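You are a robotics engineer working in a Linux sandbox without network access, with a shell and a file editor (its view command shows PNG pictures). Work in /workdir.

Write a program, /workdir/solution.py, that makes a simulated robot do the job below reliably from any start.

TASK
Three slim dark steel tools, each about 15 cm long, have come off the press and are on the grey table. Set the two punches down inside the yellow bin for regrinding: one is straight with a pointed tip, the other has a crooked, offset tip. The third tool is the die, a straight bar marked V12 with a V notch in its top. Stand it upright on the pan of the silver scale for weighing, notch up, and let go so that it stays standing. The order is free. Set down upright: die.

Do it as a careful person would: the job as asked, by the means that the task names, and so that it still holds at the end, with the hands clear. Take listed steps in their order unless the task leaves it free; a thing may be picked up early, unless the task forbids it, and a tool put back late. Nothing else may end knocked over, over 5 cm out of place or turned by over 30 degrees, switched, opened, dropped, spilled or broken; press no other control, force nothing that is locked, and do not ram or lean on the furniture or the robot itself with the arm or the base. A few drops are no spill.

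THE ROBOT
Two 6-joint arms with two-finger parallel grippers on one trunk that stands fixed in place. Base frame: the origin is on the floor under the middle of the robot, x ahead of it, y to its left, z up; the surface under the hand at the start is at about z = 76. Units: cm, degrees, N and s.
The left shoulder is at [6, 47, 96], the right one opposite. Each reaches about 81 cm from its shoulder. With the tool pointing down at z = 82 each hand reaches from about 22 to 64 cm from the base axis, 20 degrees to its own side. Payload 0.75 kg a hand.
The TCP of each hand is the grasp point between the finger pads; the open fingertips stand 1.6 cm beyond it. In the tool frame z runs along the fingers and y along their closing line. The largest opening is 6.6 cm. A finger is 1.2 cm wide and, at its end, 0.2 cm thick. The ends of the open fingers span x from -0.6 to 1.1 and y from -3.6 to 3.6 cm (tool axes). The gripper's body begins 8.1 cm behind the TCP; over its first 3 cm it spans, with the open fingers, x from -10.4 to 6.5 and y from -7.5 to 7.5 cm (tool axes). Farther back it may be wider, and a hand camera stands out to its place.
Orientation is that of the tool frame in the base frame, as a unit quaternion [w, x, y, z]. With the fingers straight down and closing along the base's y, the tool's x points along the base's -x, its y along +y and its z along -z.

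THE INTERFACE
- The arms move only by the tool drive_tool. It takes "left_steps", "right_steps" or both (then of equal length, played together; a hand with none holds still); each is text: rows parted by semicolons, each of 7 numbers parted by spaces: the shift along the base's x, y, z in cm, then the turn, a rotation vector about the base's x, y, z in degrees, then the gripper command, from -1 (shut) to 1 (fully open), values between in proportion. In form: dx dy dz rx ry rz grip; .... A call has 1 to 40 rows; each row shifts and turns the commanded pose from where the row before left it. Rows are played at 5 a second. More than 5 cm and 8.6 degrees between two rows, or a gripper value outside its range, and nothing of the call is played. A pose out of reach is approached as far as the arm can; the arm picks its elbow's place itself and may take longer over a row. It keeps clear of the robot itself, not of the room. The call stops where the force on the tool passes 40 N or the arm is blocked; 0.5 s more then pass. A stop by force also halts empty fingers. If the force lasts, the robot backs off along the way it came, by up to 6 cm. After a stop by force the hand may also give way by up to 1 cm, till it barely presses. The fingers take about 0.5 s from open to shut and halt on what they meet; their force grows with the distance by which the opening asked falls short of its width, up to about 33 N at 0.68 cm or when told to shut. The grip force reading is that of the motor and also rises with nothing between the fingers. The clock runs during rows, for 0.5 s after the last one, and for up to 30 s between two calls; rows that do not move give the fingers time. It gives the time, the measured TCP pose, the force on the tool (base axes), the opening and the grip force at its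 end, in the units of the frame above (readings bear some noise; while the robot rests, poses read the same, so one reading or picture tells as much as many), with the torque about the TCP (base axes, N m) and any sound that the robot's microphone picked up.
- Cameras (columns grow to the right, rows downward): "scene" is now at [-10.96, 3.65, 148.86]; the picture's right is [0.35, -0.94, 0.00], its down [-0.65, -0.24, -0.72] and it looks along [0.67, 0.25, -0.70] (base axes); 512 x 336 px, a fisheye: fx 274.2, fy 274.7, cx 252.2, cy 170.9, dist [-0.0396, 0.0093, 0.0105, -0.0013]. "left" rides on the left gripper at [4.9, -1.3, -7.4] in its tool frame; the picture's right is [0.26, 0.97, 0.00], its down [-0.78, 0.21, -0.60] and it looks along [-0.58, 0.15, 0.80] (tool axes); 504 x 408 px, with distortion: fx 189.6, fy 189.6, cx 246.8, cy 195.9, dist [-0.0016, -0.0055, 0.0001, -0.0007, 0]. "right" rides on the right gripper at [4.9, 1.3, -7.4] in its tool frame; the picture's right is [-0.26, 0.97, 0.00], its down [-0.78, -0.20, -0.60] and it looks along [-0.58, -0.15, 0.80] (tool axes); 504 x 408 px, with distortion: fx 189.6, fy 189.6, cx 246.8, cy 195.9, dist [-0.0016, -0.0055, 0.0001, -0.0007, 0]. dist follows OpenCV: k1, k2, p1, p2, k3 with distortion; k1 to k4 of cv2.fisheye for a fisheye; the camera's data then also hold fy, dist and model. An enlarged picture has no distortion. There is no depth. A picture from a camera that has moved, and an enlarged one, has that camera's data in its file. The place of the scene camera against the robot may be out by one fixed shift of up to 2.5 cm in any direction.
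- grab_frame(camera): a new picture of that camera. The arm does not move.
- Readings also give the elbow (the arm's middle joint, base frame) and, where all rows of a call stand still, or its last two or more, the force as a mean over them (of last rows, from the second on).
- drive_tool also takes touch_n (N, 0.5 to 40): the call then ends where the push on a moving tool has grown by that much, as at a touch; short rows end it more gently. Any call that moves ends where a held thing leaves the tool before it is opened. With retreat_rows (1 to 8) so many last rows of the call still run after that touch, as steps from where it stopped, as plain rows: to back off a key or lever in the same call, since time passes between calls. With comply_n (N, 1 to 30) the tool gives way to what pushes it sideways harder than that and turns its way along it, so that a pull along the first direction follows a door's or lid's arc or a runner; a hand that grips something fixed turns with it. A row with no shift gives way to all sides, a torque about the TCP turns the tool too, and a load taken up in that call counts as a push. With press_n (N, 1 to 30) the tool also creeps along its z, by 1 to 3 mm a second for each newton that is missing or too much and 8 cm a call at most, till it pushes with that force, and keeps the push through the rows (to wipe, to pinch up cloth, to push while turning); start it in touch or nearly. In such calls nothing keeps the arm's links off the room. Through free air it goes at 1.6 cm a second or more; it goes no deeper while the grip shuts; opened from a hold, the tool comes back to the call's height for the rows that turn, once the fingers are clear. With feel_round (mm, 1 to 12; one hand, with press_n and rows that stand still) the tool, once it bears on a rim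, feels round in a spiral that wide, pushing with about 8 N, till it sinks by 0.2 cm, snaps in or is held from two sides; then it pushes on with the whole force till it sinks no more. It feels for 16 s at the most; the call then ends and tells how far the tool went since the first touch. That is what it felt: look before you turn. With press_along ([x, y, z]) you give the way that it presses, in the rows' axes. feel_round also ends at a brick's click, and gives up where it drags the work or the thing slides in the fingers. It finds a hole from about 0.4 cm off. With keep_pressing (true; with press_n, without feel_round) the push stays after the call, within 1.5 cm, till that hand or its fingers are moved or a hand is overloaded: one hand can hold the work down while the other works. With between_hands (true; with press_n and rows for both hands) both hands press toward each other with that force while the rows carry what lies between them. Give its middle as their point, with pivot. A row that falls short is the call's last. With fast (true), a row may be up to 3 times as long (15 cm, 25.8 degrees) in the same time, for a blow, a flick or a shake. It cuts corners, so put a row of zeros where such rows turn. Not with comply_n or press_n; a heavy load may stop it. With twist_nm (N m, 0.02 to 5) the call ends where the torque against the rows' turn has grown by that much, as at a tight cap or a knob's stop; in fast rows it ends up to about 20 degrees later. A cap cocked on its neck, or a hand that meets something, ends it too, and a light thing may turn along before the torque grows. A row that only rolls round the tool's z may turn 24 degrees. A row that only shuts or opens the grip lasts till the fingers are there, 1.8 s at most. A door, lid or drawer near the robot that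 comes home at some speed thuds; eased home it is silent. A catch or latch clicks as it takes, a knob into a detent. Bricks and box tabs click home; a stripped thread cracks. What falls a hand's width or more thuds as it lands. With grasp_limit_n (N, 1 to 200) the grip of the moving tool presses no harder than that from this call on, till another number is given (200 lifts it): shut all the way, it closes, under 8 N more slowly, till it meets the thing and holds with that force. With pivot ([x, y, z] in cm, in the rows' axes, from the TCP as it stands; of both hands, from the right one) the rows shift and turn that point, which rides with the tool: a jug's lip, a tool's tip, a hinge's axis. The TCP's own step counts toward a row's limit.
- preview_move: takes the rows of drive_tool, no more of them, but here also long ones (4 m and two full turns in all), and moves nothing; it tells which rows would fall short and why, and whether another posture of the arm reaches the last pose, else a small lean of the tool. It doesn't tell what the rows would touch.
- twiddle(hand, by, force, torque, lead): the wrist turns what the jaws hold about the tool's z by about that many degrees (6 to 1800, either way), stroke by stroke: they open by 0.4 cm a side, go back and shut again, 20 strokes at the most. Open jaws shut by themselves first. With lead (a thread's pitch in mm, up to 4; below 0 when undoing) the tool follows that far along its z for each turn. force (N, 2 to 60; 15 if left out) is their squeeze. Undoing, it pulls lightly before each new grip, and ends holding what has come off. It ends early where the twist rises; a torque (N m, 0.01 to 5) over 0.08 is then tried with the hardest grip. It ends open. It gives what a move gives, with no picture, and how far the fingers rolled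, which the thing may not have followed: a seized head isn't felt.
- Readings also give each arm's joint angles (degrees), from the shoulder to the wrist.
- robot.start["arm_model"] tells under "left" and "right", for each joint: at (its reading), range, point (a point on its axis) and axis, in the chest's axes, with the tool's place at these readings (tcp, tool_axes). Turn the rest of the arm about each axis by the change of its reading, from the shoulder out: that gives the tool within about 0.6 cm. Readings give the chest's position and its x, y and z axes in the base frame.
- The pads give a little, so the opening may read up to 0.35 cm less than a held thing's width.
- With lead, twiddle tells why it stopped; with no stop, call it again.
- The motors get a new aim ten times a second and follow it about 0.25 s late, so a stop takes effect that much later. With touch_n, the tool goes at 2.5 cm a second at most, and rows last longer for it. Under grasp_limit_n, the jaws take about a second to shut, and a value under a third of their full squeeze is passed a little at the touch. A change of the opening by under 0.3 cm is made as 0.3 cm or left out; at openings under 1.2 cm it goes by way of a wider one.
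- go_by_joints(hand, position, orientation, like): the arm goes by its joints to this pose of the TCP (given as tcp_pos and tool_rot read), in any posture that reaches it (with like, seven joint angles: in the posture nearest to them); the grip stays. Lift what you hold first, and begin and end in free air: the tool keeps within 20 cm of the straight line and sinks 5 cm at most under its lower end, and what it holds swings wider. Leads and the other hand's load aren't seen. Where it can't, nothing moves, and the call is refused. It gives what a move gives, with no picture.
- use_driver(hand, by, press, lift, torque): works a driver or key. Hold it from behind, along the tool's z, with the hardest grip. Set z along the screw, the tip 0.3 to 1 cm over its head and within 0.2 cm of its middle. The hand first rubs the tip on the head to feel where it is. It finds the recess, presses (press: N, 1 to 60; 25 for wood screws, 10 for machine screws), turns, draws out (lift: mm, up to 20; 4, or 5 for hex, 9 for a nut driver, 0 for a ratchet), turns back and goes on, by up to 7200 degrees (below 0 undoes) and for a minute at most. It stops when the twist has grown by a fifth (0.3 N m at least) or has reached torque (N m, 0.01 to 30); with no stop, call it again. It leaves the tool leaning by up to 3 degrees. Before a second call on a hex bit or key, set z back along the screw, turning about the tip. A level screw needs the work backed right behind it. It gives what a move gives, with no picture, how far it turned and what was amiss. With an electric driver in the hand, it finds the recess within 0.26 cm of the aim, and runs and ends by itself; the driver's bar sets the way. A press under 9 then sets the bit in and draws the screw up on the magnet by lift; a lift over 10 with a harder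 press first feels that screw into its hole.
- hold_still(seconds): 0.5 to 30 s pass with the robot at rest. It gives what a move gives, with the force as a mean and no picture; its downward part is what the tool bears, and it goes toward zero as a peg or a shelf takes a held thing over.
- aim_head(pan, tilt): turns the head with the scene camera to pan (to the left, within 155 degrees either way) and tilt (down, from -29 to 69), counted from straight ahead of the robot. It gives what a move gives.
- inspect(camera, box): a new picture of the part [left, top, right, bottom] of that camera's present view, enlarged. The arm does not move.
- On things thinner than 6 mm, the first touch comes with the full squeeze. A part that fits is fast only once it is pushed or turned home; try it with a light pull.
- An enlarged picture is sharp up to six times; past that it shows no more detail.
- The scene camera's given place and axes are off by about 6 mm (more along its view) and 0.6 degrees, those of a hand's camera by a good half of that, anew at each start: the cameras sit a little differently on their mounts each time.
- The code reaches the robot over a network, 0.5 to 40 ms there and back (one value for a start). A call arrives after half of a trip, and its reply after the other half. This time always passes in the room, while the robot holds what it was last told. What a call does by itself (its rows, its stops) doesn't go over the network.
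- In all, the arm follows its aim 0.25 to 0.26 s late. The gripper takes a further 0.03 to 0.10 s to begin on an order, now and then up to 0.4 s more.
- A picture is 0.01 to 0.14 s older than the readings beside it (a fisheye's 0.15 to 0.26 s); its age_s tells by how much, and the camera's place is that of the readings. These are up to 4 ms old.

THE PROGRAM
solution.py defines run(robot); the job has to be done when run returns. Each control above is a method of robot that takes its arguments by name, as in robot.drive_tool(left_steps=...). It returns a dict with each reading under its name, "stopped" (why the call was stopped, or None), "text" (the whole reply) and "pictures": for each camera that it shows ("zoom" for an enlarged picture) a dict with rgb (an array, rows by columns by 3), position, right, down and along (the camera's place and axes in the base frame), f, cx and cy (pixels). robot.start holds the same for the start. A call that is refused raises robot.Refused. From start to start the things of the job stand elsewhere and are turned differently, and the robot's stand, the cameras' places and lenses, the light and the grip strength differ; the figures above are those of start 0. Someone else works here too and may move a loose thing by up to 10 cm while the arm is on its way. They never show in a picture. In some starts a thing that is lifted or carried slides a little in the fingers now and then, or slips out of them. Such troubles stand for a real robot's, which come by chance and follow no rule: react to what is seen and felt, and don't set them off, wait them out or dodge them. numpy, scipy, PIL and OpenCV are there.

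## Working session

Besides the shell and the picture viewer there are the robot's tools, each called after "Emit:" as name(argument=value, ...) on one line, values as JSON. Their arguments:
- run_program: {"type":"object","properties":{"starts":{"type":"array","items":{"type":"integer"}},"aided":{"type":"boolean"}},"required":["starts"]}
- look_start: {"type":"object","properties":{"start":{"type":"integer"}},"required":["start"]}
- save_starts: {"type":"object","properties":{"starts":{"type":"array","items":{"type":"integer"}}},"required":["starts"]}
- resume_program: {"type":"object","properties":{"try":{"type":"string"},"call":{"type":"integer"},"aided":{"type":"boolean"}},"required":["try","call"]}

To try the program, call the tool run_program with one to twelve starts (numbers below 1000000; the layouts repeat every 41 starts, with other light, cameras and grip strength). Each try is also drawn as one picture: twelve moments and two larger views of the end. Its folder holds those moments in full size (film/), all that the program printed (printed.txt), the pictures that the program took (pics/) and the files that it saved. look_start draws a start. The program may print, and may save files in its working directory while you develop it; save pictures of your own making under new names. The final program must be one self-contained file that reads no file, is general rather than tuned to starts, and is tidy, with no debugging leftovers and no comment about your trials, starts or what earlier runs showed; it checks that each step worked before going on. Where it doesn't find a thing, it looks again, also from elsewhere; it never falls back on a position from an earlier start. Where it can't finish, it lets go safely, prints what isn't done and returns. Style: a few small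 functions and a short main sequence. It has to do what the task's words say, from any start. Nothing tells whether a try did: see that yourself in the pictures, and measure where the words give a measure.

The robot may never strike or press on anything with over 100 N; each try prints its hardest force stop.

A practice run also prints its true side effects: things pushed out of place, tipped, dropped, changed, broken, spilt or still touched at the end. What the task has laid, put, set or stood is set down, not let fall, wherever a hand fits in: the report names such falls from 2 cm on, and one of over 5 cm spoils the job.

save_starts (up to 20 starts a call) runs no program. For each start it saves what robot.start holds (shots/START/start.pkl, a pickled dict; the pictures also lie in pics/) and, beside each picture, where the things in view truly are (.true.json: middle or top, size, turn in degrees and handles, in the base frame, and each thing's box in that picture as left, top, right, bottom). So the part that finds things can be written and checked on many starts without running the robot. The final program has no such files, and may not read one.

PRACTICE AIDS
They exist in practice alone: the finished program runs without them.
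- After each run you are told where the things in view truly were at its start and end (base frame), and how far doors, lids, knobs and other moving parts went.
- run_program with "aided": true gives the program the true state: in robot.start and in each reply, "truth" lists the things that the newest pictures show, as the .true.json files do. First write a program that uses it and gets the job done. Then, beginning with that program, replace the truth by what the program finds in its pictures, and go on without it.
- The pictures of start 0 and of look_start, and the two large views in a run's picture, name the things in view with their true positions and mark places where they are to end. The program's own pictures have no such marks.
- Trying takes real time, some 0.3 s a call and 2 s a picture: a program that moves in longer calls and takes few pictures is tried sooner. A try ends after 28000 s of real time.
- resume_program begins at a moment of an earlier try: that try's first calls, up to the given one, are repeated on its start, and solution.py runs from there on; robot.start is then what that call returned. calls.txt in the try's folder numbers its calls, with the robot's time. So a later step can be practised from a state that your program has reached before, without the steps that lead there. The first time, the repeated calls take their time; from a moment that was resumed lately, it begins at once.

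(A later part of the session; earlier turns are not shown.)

```bash
cd /workdir && sed -n 761,1190p solution.py
```

```text
            if arm.opening < RELEASE_OPENING:
                arm.grip(RELEASE_OPENING)
            arm.park(aside=25, heading=45)

    def look_at(self, thing, arm):
        """Measures a resting thing from that hand and from afar, also if it has been moved; tells if it was seen."""
        support, known = self.orient(arm), thing.pose
        from_afar = best_fit(thing, [(known, [self.scene_view(thing)])], 8)
        if match(from_afar) > SEEN:
            sights, enough = [(self.hand_view(thing, arm), thing)], SEEN - 0.17
            align(arm, sights + [sight for sight in support if sight[0].carrier is arm])
            fit(sights + from_afar + support, 14)
        else:
            thing.pose, view, enough = known, self.hand_view(thing, arm), SEEN - 0.05
            moved = candidates(thing, [(view, spun(known, 60))], 11, 0.4)
            sights = best_fit(thing, [(known, [view]), *moved], 14, support)
        if match(sights) < enough:
            thing.pose = None
        return thing.pose is not None

    def look_at_load(self, arm, *helpers):
        """Measures how the held thing sits; it may have slid or swung between the fingers."""
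        thing, held = arm.load, arm.held
        for helper in helpers:
            helper.picture = self.zoom(np.r_[self.scale.corners, thing.corners], helper)
        support = self.orient(arm, *helpers)
        thing.pose, thing.doubt = arm.pose @ held, LOOSE
        views = [self.hand_view(thing, each) for each in (arm, *helpers)] + [self.scene_view(thing)]
        swings = [arm.pose @ swung(held, angle) for angle in sorted(range(-60, 61, 12), key=abs)]
        if thing in self.punches:
            swings = [guess for guess in swings if guess[2, 3] < thing.pose[2, 3] + 0.01]  # It can only swing down.
        slides = [thing.pose @ pose([shift, 0, 0]) for shift in (-2.4, -1.2, 1.2, 2.4)]
        sights = best_fit(thing, [(guess, views) for guess in swings + slides], 16)
        fit(sights + support, 12)
        return match(sights)

    def look_in_bin(self, arm):
        """Notes which spots of the bin's floor are covered by steel; gives the share of the floor that it saw."""
        self.orient(arm)
        view = self.hand_view(self.bin, arm)
        spots = box(*(np.arange(1 - half, half - 0.9, SPOT) for half in BIN_HALF), (BIN_FLOOR + HALF_THICK,))
        pixels = view.pixels(apply(self.bin.pose, spots))[None]
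        red, green, blue = sample(view.rgb, pixels)[0].T
        shown = sample(view.hidden, pixels, 1, cv2.INTER_NEAREST)[0] == 0
        yellow = red - blue
        self.covered = spots[shown & (yellow < 0.35 * np.median(yellow[shown]))]
        return shown.mean()


# ---------------------------------------------------------------- choosing poses

HOPELESS = 25
STANDING_SLANTS, LYING_SLANTS = list(product((28, 35, 40, 45), (0,))), list(product(range(-36, 46, 9), (0, -12, 12)))


def blocks(cell, but=None):
    """What stands on the table, as (frame, x range, y range, top)."""
    (x, y), rim, scale = BIN_HALF, TABLE + BIN_HEIGHT, pose(cell.scale.pose[:3, 3])
    front = x - .4, x
    walls = [((-x, x), (y - .4, y), rim), ((-x, x), (-y, .4 - y), rim), ((-x, 1 - x), (-y, y), rim),
             (front, (y - 1.2, y), rim), (front, (-y, 1.2 - y), rim), (front, (-y, y), TABLE + BIN_FRONT)]
    found = [(cell.bin.pose, *wall) for wall in walls]
    control_panel, height_gauge = ((-13, 12), (-50, -15), TABLE + 11), ((-2, 14), (20, 34), TABLE + 20)
    found += [(scale, *control_panel), (scale, *height_gauge)]
    if cell.die is not but and cell.die.stands:
        found += [(pose(cell.die.pose[:3, 3]), (-2.5, 2.5), (-2.5, 2.5), cell.die.pose[2, 3] + 7.5)]
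    return found


def clearance(points, obstacles):
    """For each set of points, the least distance to the obstacles; within one, minus the depth below its top."""
    gaps = []
    for frame, xs, ys, top in obstacles:
        x, y, _ = np.moveaxis(apply(inverse(frame), points), -1, 0)
        aside, over = np.hypot(x - np.clip(x, *xs), y - np.clip(y, *ys)), points[..., 2] - top
        gaps.append(np.where(aside < 0.45, over, np.hypot(aside, np.maximum(over, 0))).min(-1))
    return np.min(gaps, 0)


@cache
def hand_points(arm, width):
    """Points on the hand's skin, about a centimetre apart."""
    points = []
    for part in arm.hand_parts(width):
        for a, b in part[ConvexHull(part).simplices[:, [[0, 1], [1, 2], [2, 0]]].reshape(-1, 2)]:
            points += list(np.linspace(a, b, int(norm(b - a) / 1.2) + 2))
    points = np.array([point for point in points if point[2] > -15])
    return points[np.unique(np.round(points), axis=0, return_index=True)[1]]


def backed_off(tools, thing, distance):
    """The way to a standing thing is along the fingers, to a lying one from above."""
    return tools @ pose([0, 0, -distance]) if thing.stands else pose(distance * UP) @ tools


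def grasp_cost(cell, arm, thing, tools, opening):
    """Strain and crowding of each grasp and the way to it, its skew to the flanks, and its likeness to failed ones."""
    squareness, obstacles = abs(tools[:, :3, 1] @ thing.pose[:3, 1:3]).max(1), blocks(cell, thing)
    forearms = apply(pose(arm.wrist(tools) + arm.shoulder, arm.forearm(tools)), np.linspace(0, -20 * UP, 26))
    cost = 100 * (1 - squareness) + 4 * excess(6.5, clearance(forearms, obstacles))
    for missed in arm.misses:
        cost += 2 * (norm(arm.wrist(tools) - arm.wrist(missed)) < 5)
    for back in (0, 2.5, 5):
        moved = backed_off(tools, thing, back)
        gap = clearance(apply(moved, hand_points(arm, opening)), obstacles)
        cost += 0.7 * arm.strain(moved) + 4 * excess(1.5, gap) + HOPELESS * (gap < 0.3)
    return cost


def grasps(thing):
    """Grasps across the tool at each hold, from above or aslant, with the fingers off the ground."""
    flanks = [side * axis for axis in thing.pose[:3, 1:3].T if abs(axis[2]) < 0.6 for side in (1, -1)]
    tools, slants = [], STANDING_SLANTS if thing.stands else LYING_SLANTS
    for spot, across, (pitch, roll) in product(apply(thing.pose, thing.holds), flanks, slants):
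        tool = tool_pose(spot, bearing(across) - 90, 0, np.degrees(np.arcsin(across[2])) + roll)
        tool = tool @ pose(turn=[0, -pitch, 0])
        lift = excess(thing.corners[:, 2].min() + 0.1 + 0.02 * abs(roll), apply(tool, FINGER)[:, 2].min())
        tools.append(stepped(tool, lift * UP))
    return np.array(tools)


def plan_standing(arm, held, place):
    """The cost and the tool pose that stand the die at about that place, for a hand that holds it so."""
    shifts = box((-3, -1.5, 0), (-1.5, 0, 1.5), (0,))
    stands = np.array([stand for shift in shifts for stand in spun(pose(place + shift) @ UPRIGHT, step=10)])
    tools = stands @ inverse(held)
    costs = arm.strain(tools) + 0.1 * norm(stands[:, :2, 3] - place[:2]) + 0.02 * norm(arm.wrist(tools))
    return costs.min(), tools[costs.argmin()]


def plan_bin_view(cell, arm):
    """The tool pose from which the hand's camera has the bin's floor across its picture, above the fingers."""
    yaws = np.arange(0, 360, 10)
    tools = cell.bin.pose @ pose(35 * UP, np.outer(yaws, UP)) @ pose(turn=[150, 0, 0]) @ inverse(arm.mount)
    return tools[np.argmin(arm.strain(tools) + 6 * abs(np.sin(np.radians(yaws))))]


def cheapest(cost_of, seed, spread):
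    """The cheapest choice near the seed, by ever finer random trials."""
    random = np.random.default_rng(0)
    choices = seed + spread * random.standard_normal((300, len(seed)))
    for shrink in np.geomspace(0.7, 0.05, 12):
        best = choices[np.argsort(cost_of(choices))[:10]]
        choices = np.r_[best, best.repeat(12, 0) + shrink * spread * random.standard_normal((120, len(seed)))]
    return best[0]


def judge_laying(cell, arm, punch, held, choices):
    """Cost, tool pose and hold for each (x, y, heading, pitch, roll, turn between the pads, gap above the floor)."""
    x, y, heading, pitch, roll, eased, gap = choices.T
    tools, holds = tool_pose(np.c_[x, y, 0 * x], heading, pitch, roll), swung(held, np.sign(held[0, 3]) * abs(eased))
    tools[:, 2, 3] = TABLE + BIN_FLOOR + abs(gap) - apply(tools @ holds, punch.shape.corners)[..., 2].min(1)
    laid, long_end = tools @ holds, -7.7 * np.sign(inverse(held)[0, 3])
    corners = apply(laid, punch.shape.corners)
    low, high = apply(laid, [(long_end, 0, 0), (-long_end, 0, 0)]).swapaxes(0, 1)
    lying = low + 2 * abs(long_end) * unit((high - low) * (1, 1, 0))
    across = abs(apply(inverse(cell.bin.pose), np.concatenate([corners, lying[:, None]], 1))[..., :2])
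    to_walls = clearance(apply(tools, hand_points(arm, RELEASE_OPENING)), blocks(cell))
    to_steel = norm(corners[:, :, None, :2] - apply(cell.bin.pose, cell.covered[::6])[:, :2]).min((1, 2), initial=3)
    cost = laid[:, 2, 3] - TABLE + 2 * abs(gap) + 0.01 * abs(eased) + 0.02 * abs(roll) + arm.strain(tools)
    cost += 5 * excess(across, BIN_HALF - 2).max(1).sum(1) + 8 * excess(1.4, to_walls) + 0.5 * excess(3, to_steel)
    return cost + 3 * excess(TABLE + 2.5, tools[:, 2, 3]), tools, holds


def plan_laying(cell, arm, punch, held, near=None, freedom=1.0):
    """The cost and the tool pose that lay the punch lowest in the bin, one end on its floor, with the hand clear.

    The third result is the tool pose at which that end first touches; from there on the punch turns in the fingers,
    and the fourth is how it then sits in them.
    """
    if near is None:
        seeds = [np.r_[cell.bin.pose[:2, 3], bearing(way * cell.bin.pose[:3, 0]), np.zeros(4)] for way in (1, -1)]
    else:
        azimuth, _, _, spin, pitch, roll = arm.polar(near)
        seeds = [np.r_[near[:2, 3], azimuth + spin, pitch, roll, 0, 0]]
    judge, spread = partial(judge_laying, cell, arm, punch, held), np.r_[freedom * np.array([3, 3, 15, 12, 10]), 10, 1]
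    outcomes = judge(np.array([cheapest(lambda choices: judge(choices)[0], seed, spread) for seed in seeds]))
    cost, tool, eased = min(zip(*outcomes), key=lambda outcome: outcome[0])
    laid, hanging = (apply(tool @ hold, punch.shape.corners) for hold in (eased, held))
    return cost, tool, stepped(tool, (laid - hanging)[hanging[:, 2].argmin()]), eased


# ---------------------------------------------------------------- the job

ATTEMPTS = 8
SAFE_LEAN, SLANT = 2.2, 40
FIRM_TOUCH = 1.2  # How far the aim goes past a touch, so that the thing truly bears on the ground.


def confirm(cell, arm, thing, limit):
    """Measures the thing anew, and makes sure that it is within that distance of where it was."""
    before = thing.pose
    if not cell.look_at(thing, arm):
        raise Trouble(f'the {thing.name} is not where it was')
    change = step_between(before, thing.pose)
    if norm(change[:3]) > limit or norm(change[3:]) > 15:
        raise Trouble(f'the {thing.name} has been moved')


def pick(cell, arm, thing, tool, opening):
    """Closes in on the thing in stages, looking at it between them, then grips and lifts it."""
    grasp = inverse(thing.pose) @ tool
    arm.misses.append(tool)
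    cell.other(arm).park()
    arm.grip(opening)
    arm.travel(arm.within_reach(backed_off(tool, thing, 12)))
    for back, limit in ((4.5, 3.0), (0 if thing.stands else 1.8, 1.5)):
        confirm(cell, arm, thing, limit)
        target = backed_off(thing.pose @ grasp, thing, back)
        if not arm.follow([backed_off(target, thing, 0.3)], back / 8 + 0.5):
            raise Trouble(f'the hand was stopped on its way to the {thing.name}')
        arm.settle(target, 0.3 + back / 10)
    if not thing.stands:
        arm.feel_down(target[2, 3] - back)
        confirm(cell, arm, thing, 2.0)
    arm.grip(0)
    if not 1 < arm.width < 4.5:
        raise Trouble(f'the fingers missed the {thing.name}')
    arm.load, arm.taken_at, arm.misses = thing, arm.pose, []
    arm.follow([stepped(arm.pose, 5.5 * UP)], 0.7)
    return arm


def let_go(arm, opening, way_out):
    """Opens the fingers and draws back. Where the thing has come to rest is left to the next look."""
    arm.load.pose = None
    arm.grip(opening)
    arm.follow([way_out], 1.0)


def above(arm, tool):
    return arm.within_reach(pose([*tool[:2, 3], TRAVEL_HEIGHT], turn_of(tool)))


def take_punch(cell, punch):
    """Picks the punch up with the arm and the grasp that can lay it lowest in the bin."""
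    tools, options = grasps(punch), []
    # Its long part should point down from the fingers, and to the side where the hand's camera sees it.
    to_camera, _, down = unit(apply(inverse(tools), [punch.middle]))[:, 0].T
    for arm in cell.arms:
        costs = grasp_cost(cell, arm, punch, tools, LYING_OPENING) + 5 * excess(0.45, down) + (to_camera < 0)
        for alike in np.arange(len(tools)).reshape(-1, len(LYING_SLANTS)):
            options += [(costs[i], arm, tools[i]) for i in alike[costs[alike].argsort()[:3]] if costs[i] < HOPELESS]
    if not options:
        punch.pose = None
        raise Trouble(f'no hand can get at the {punch.name}')
    best = np.inf, None, None
    for cost, arm, tool in sorted(options, key=lambda option: option[0]):
        if cost + 4.2 < best[0]:
            total = cost + plan_laying(cell, arm, punch, inverse(tool) @ punch.pose)[0]
            best = min(best, (total, arm, tool), key=lambda option: option[0])
    return pick(cell, best[1], punch, best[2], LYING_OPENING)


def lay_in_bin(cell, arm):
    """Lowers the punch till its long end lies on the bin's floor, and on as far as the hand fits; then lets go."""
    punch = arm.load
    tool = plan_laying(cell, arm, punch, arm.held)[1]
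    arm.travel(above(arm, tool))
    cell.look_at_load(arm)
    _, tool, touch, _ = plan_laying(cell, arm, punch, arm.held, near=tool, freedom=0.8)
    arm.travel(stepped(touch, 3.5 * UP))
    arm.settle(stepped(touch, 3 * UP), 0.5)
    cell.look_at_load(arm)
    _, tool, touch, eased = plan_laying(cell, arm, punch, arm.held, near=tool, freedom=0.25)
    pressing = stepped(tool, -excess(FIRM_TOUCH, touch[2, 3] - tool[2, 3]) * UP)
    arm.follow([touch, tool, pressing], 0.4)
    punch.pose = arm.pose @ eased
    cell.look_at_load(arm)
    corners, atop_other_punch = apply(inverse(cell.bin.pose), punch.corners), BIN_FLOOR + 2 * HALF_THICK
    if corners[:, 2].min() < atop_other_punch + 0.9 and (abs(corners[:, :2]) < BIN_HALF + 0.5).all():
        let_go(arm, RELEASE_OPENING, stepped(arm.pose, 4 * UP))
    arm.travel(above(arm, arm.pose))
    if arm.load:
        raise Trouble(f'the {punch.name} did not get down in the bin')


def punch_in_bin(cell, punch):
    """Looks down into the bin, again if its floor is not all in view; tells if it holds more steel than before."""
    before, arm = len(cell.covered), cell.left
    cell.other(arm).park()
    arm.grip(WIDE_OPEN)
    for _ in range(3):
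        arm.travel(arm.within_reach(plan_bin_view(cell, arm)))
        if cell.look_in_bin(arm) > 0.97:
            break
    return (len(cell.covered) - before) * SPOT ** 2 > 6


def slant(held):
    """The angle between the fingers and the long axis of a held die."""
    return np.degrees(np.arctan2(-held[..., 0, 0], -held[..., 2, 0]))


def take_die(cell, die):
    """Picks the die up by its top, so that the right hand can stand it on the pan."""
    arm, tools = cell.right, grasps(die)
    costs, holds = grasp_cost(cell, arm, die, tools, WIDE_OPEN), inverse(tools) @ die.pose
    if costs.min() > HOPELESS:
        die.pose = None
        raise Trouble('no hand can get at the die')
    if die.stands:
        costs += 0.7 * abs(holds[:, 1, 1]) + [plan_standing(arm, held, cell.pan)[0] for held in holds]
        return pick(cell, arm, die, tools[costs.argmin()], WIDE_OPEN)
    pick(cell, arm, die, tools[np.argmin(costs + 0.03 * abs(slant(holds) - 90))], WIDE_OPEN)
    cell.look_at_load(arm)
    return arm


def swing_plumb(cell, arm):
    """Eases the grip over the table till the die hangs in the fingers as if it had been taken standing."""
    pitch = SLANT
    for _ in range(4):
        if abs(slant(arm.held) - SLANT) < 15:
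            return
        hanging = swung(arm.held, pitch - slant(arm.held))
        arm.travel(plan_standing(arm, hanging, cell.pan + (-26, -10, 2.5))[1])
        for limit in (9, 200):
            arm.drive(np.zeros((8, 6)), grasp_limit_n=limit)
        arm.load.pose = arm.pose @ hanging
        cell.look_at_load(arm)
        pitch = np.clip(pitch + SLANT - slant(arm.held), 10, 65)


def carry_to_pan(cell, arm, helper):
    """Holds the die over the pan, and brings the free hand's camera to where it sees both from the side."""
    target = stepped(plan_standing(arm, arm.held, cell.pan)[1], 5 * UP)
    arm.travel(target, target[2, 3])
    toward = unit((cell.pan - helper.shoulder) * (1, 1, 0))
    helper.grip(WIDE_OPEN)
    helper.travel(tool_pose(cell.pan - 25 * toward + 24 * UP, bearing(toward), 40))
    cell.orient(helper)


def stand_on_pan(cell, arm):
    """Lowers the die step by step, righting it by sight, and lets go once it stands plumb on its foot."""
    die, helper = arm.load, cell.other(arm)
    swing_plumb(cell, arm)
    carry_to_pan(cell, arm, helper)
    for step in range(12):
        if cell.look_at_load(arm, helper) < 0.7 * SEEN:
            raise Trouble('the die is not seen in the fingers')
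        gap, lean = die.corners[:, 2].min() - cell.pan[2], np.degrees(np.arccos(min(die.pose[2, 0], 1)))
        down, righting = gap < 0.3 + 0.1 * excess(step, 4), unit(np.cross(die.pose[:3, 0], UP)) * lean
        if lean > 12 or abs(die.middle - cell.pan)[:2].max() > 5.5:
            swing_plumb(cell, arm)
            carry_to_pan(cell, arm, helper)
        elif down and lean < SAFE_LEAN:
            arm.follow([stepped(arm.pose, -max(gap + 0.1, 0) * UP)], 0.2)
            return let_go(arm, WIDE_OPEN, arm.pose @ pose([0, 0, -11]))
        elif gap < 0.3:
            foot = apply(die.pose, [-7.5, 0, 0])
            arm.follow([stepped(pose(foot, righting) @ pose(-foot) @ arm.pose, -0.1 * UP)], 0.2)
        else:
            # Turning about the wrist spares shoulder and elbow, whose friction swallows any small step back.
            wrist = arm.wrist(arm.pose) + arm.shoulder
            turn = pose(wrist, righting) @ pose(-wrist)
            wanted = gap - min(3, gap / 2 + 0.6) if lean < SAFE_LEAN or step > 2 else max(gap - 3, min(gap, 1.2))
            sink = apply(turn, die.corners)[:, 2].min() - cell.pan[2] - wanted
            arm.follow([stepped(turn @ arm.pose, -0.4 * sink * UP), stepped(turn @ arm.pose, -sink * UP)], 0.3)
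    raise Trouble('the die does not come plumb')


def die_on_pan(cell, die):
    """Tells if the cameras show the die standing on the pan."""
    return cell.seek(die) and die.stands and abs(die.middle - cell.pan)[:2].max() < 7


def put_back(arm):
    """Sets the held thing down, where it was taken if the arm gets there."""
    with suppress(Trouble):
        arm.travel(stepped(arm.taken_at, 4 * UP))
    if arm.load:
        arm.follow([stepped(arm.pose, (TABLE - 1 - arm.load.corners[:, 2].min()) * UP)], 0.2, touch_n=12)
        let_go(arm, WIDE_OPEN, arm.pose @ pose([0, 0, -11]))


def see_through(cell, thing, take, put, is_done):
    """Takes and puts the thing till a look shows it in its place; one that is lost is sought again."""
    for attempt in range(ATTEMPTS + 2):
        holder = next((arm for arm in cell.arms if arm.load is thing), None)
        try:
            if thing.pose is None and is_done(cell, thing):
                return True
            if attempt >= ATTEMPTS:
                if holder:
                    put_back(holder)
            elif thing.pose is not None or cell.seek(thing):
                put(cell, holder or take(cell, thing))
            else:
                print(f'the {thing.name} is nowhere to be seen')
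                break
        except Trouble as trouble:
            print(trouble)
    return False


def look_round(cell):
    """Finds bin and scale, sets the cameras right by them, and finds the tools."""
    cell.back_away()
    cell.survey(*cell.landmarks)
    for landmark in cell.landmarks:
        if landmark.pose is None and not cell.scout(landmark):
            raise Trouble(f'the {landmark.name} is nowhere to be seen')
    cell.survey(cell.die, *cell.punches)


def run(robot):
    cell = Cell(robot)
    done = dict.fromkeys([cell.die, *cell.punches], False)
    try:
        look_round(cell)
        see_through(cell, cell.die, take_die, stand_on_pan, die_on_pan)
        for punch in cell.punches:
            done[punch] = see_through(cell, punch, take_punch, lay_in_bin, punch_in_bin)
        cell.die.pose = None  # It has to be standing still at the end, so it is looked at anew.
        done[cell.die] = see_through(cell, cell.die, take_die, stand_on_pan, die_on_pan)
        cell.back_away()
    except Trouble as trouble:
        print(trouble)
    for thing in done:
        if not done[thing]:
            print(f'Not done: the {thing.name} is not seen in its place.')
```

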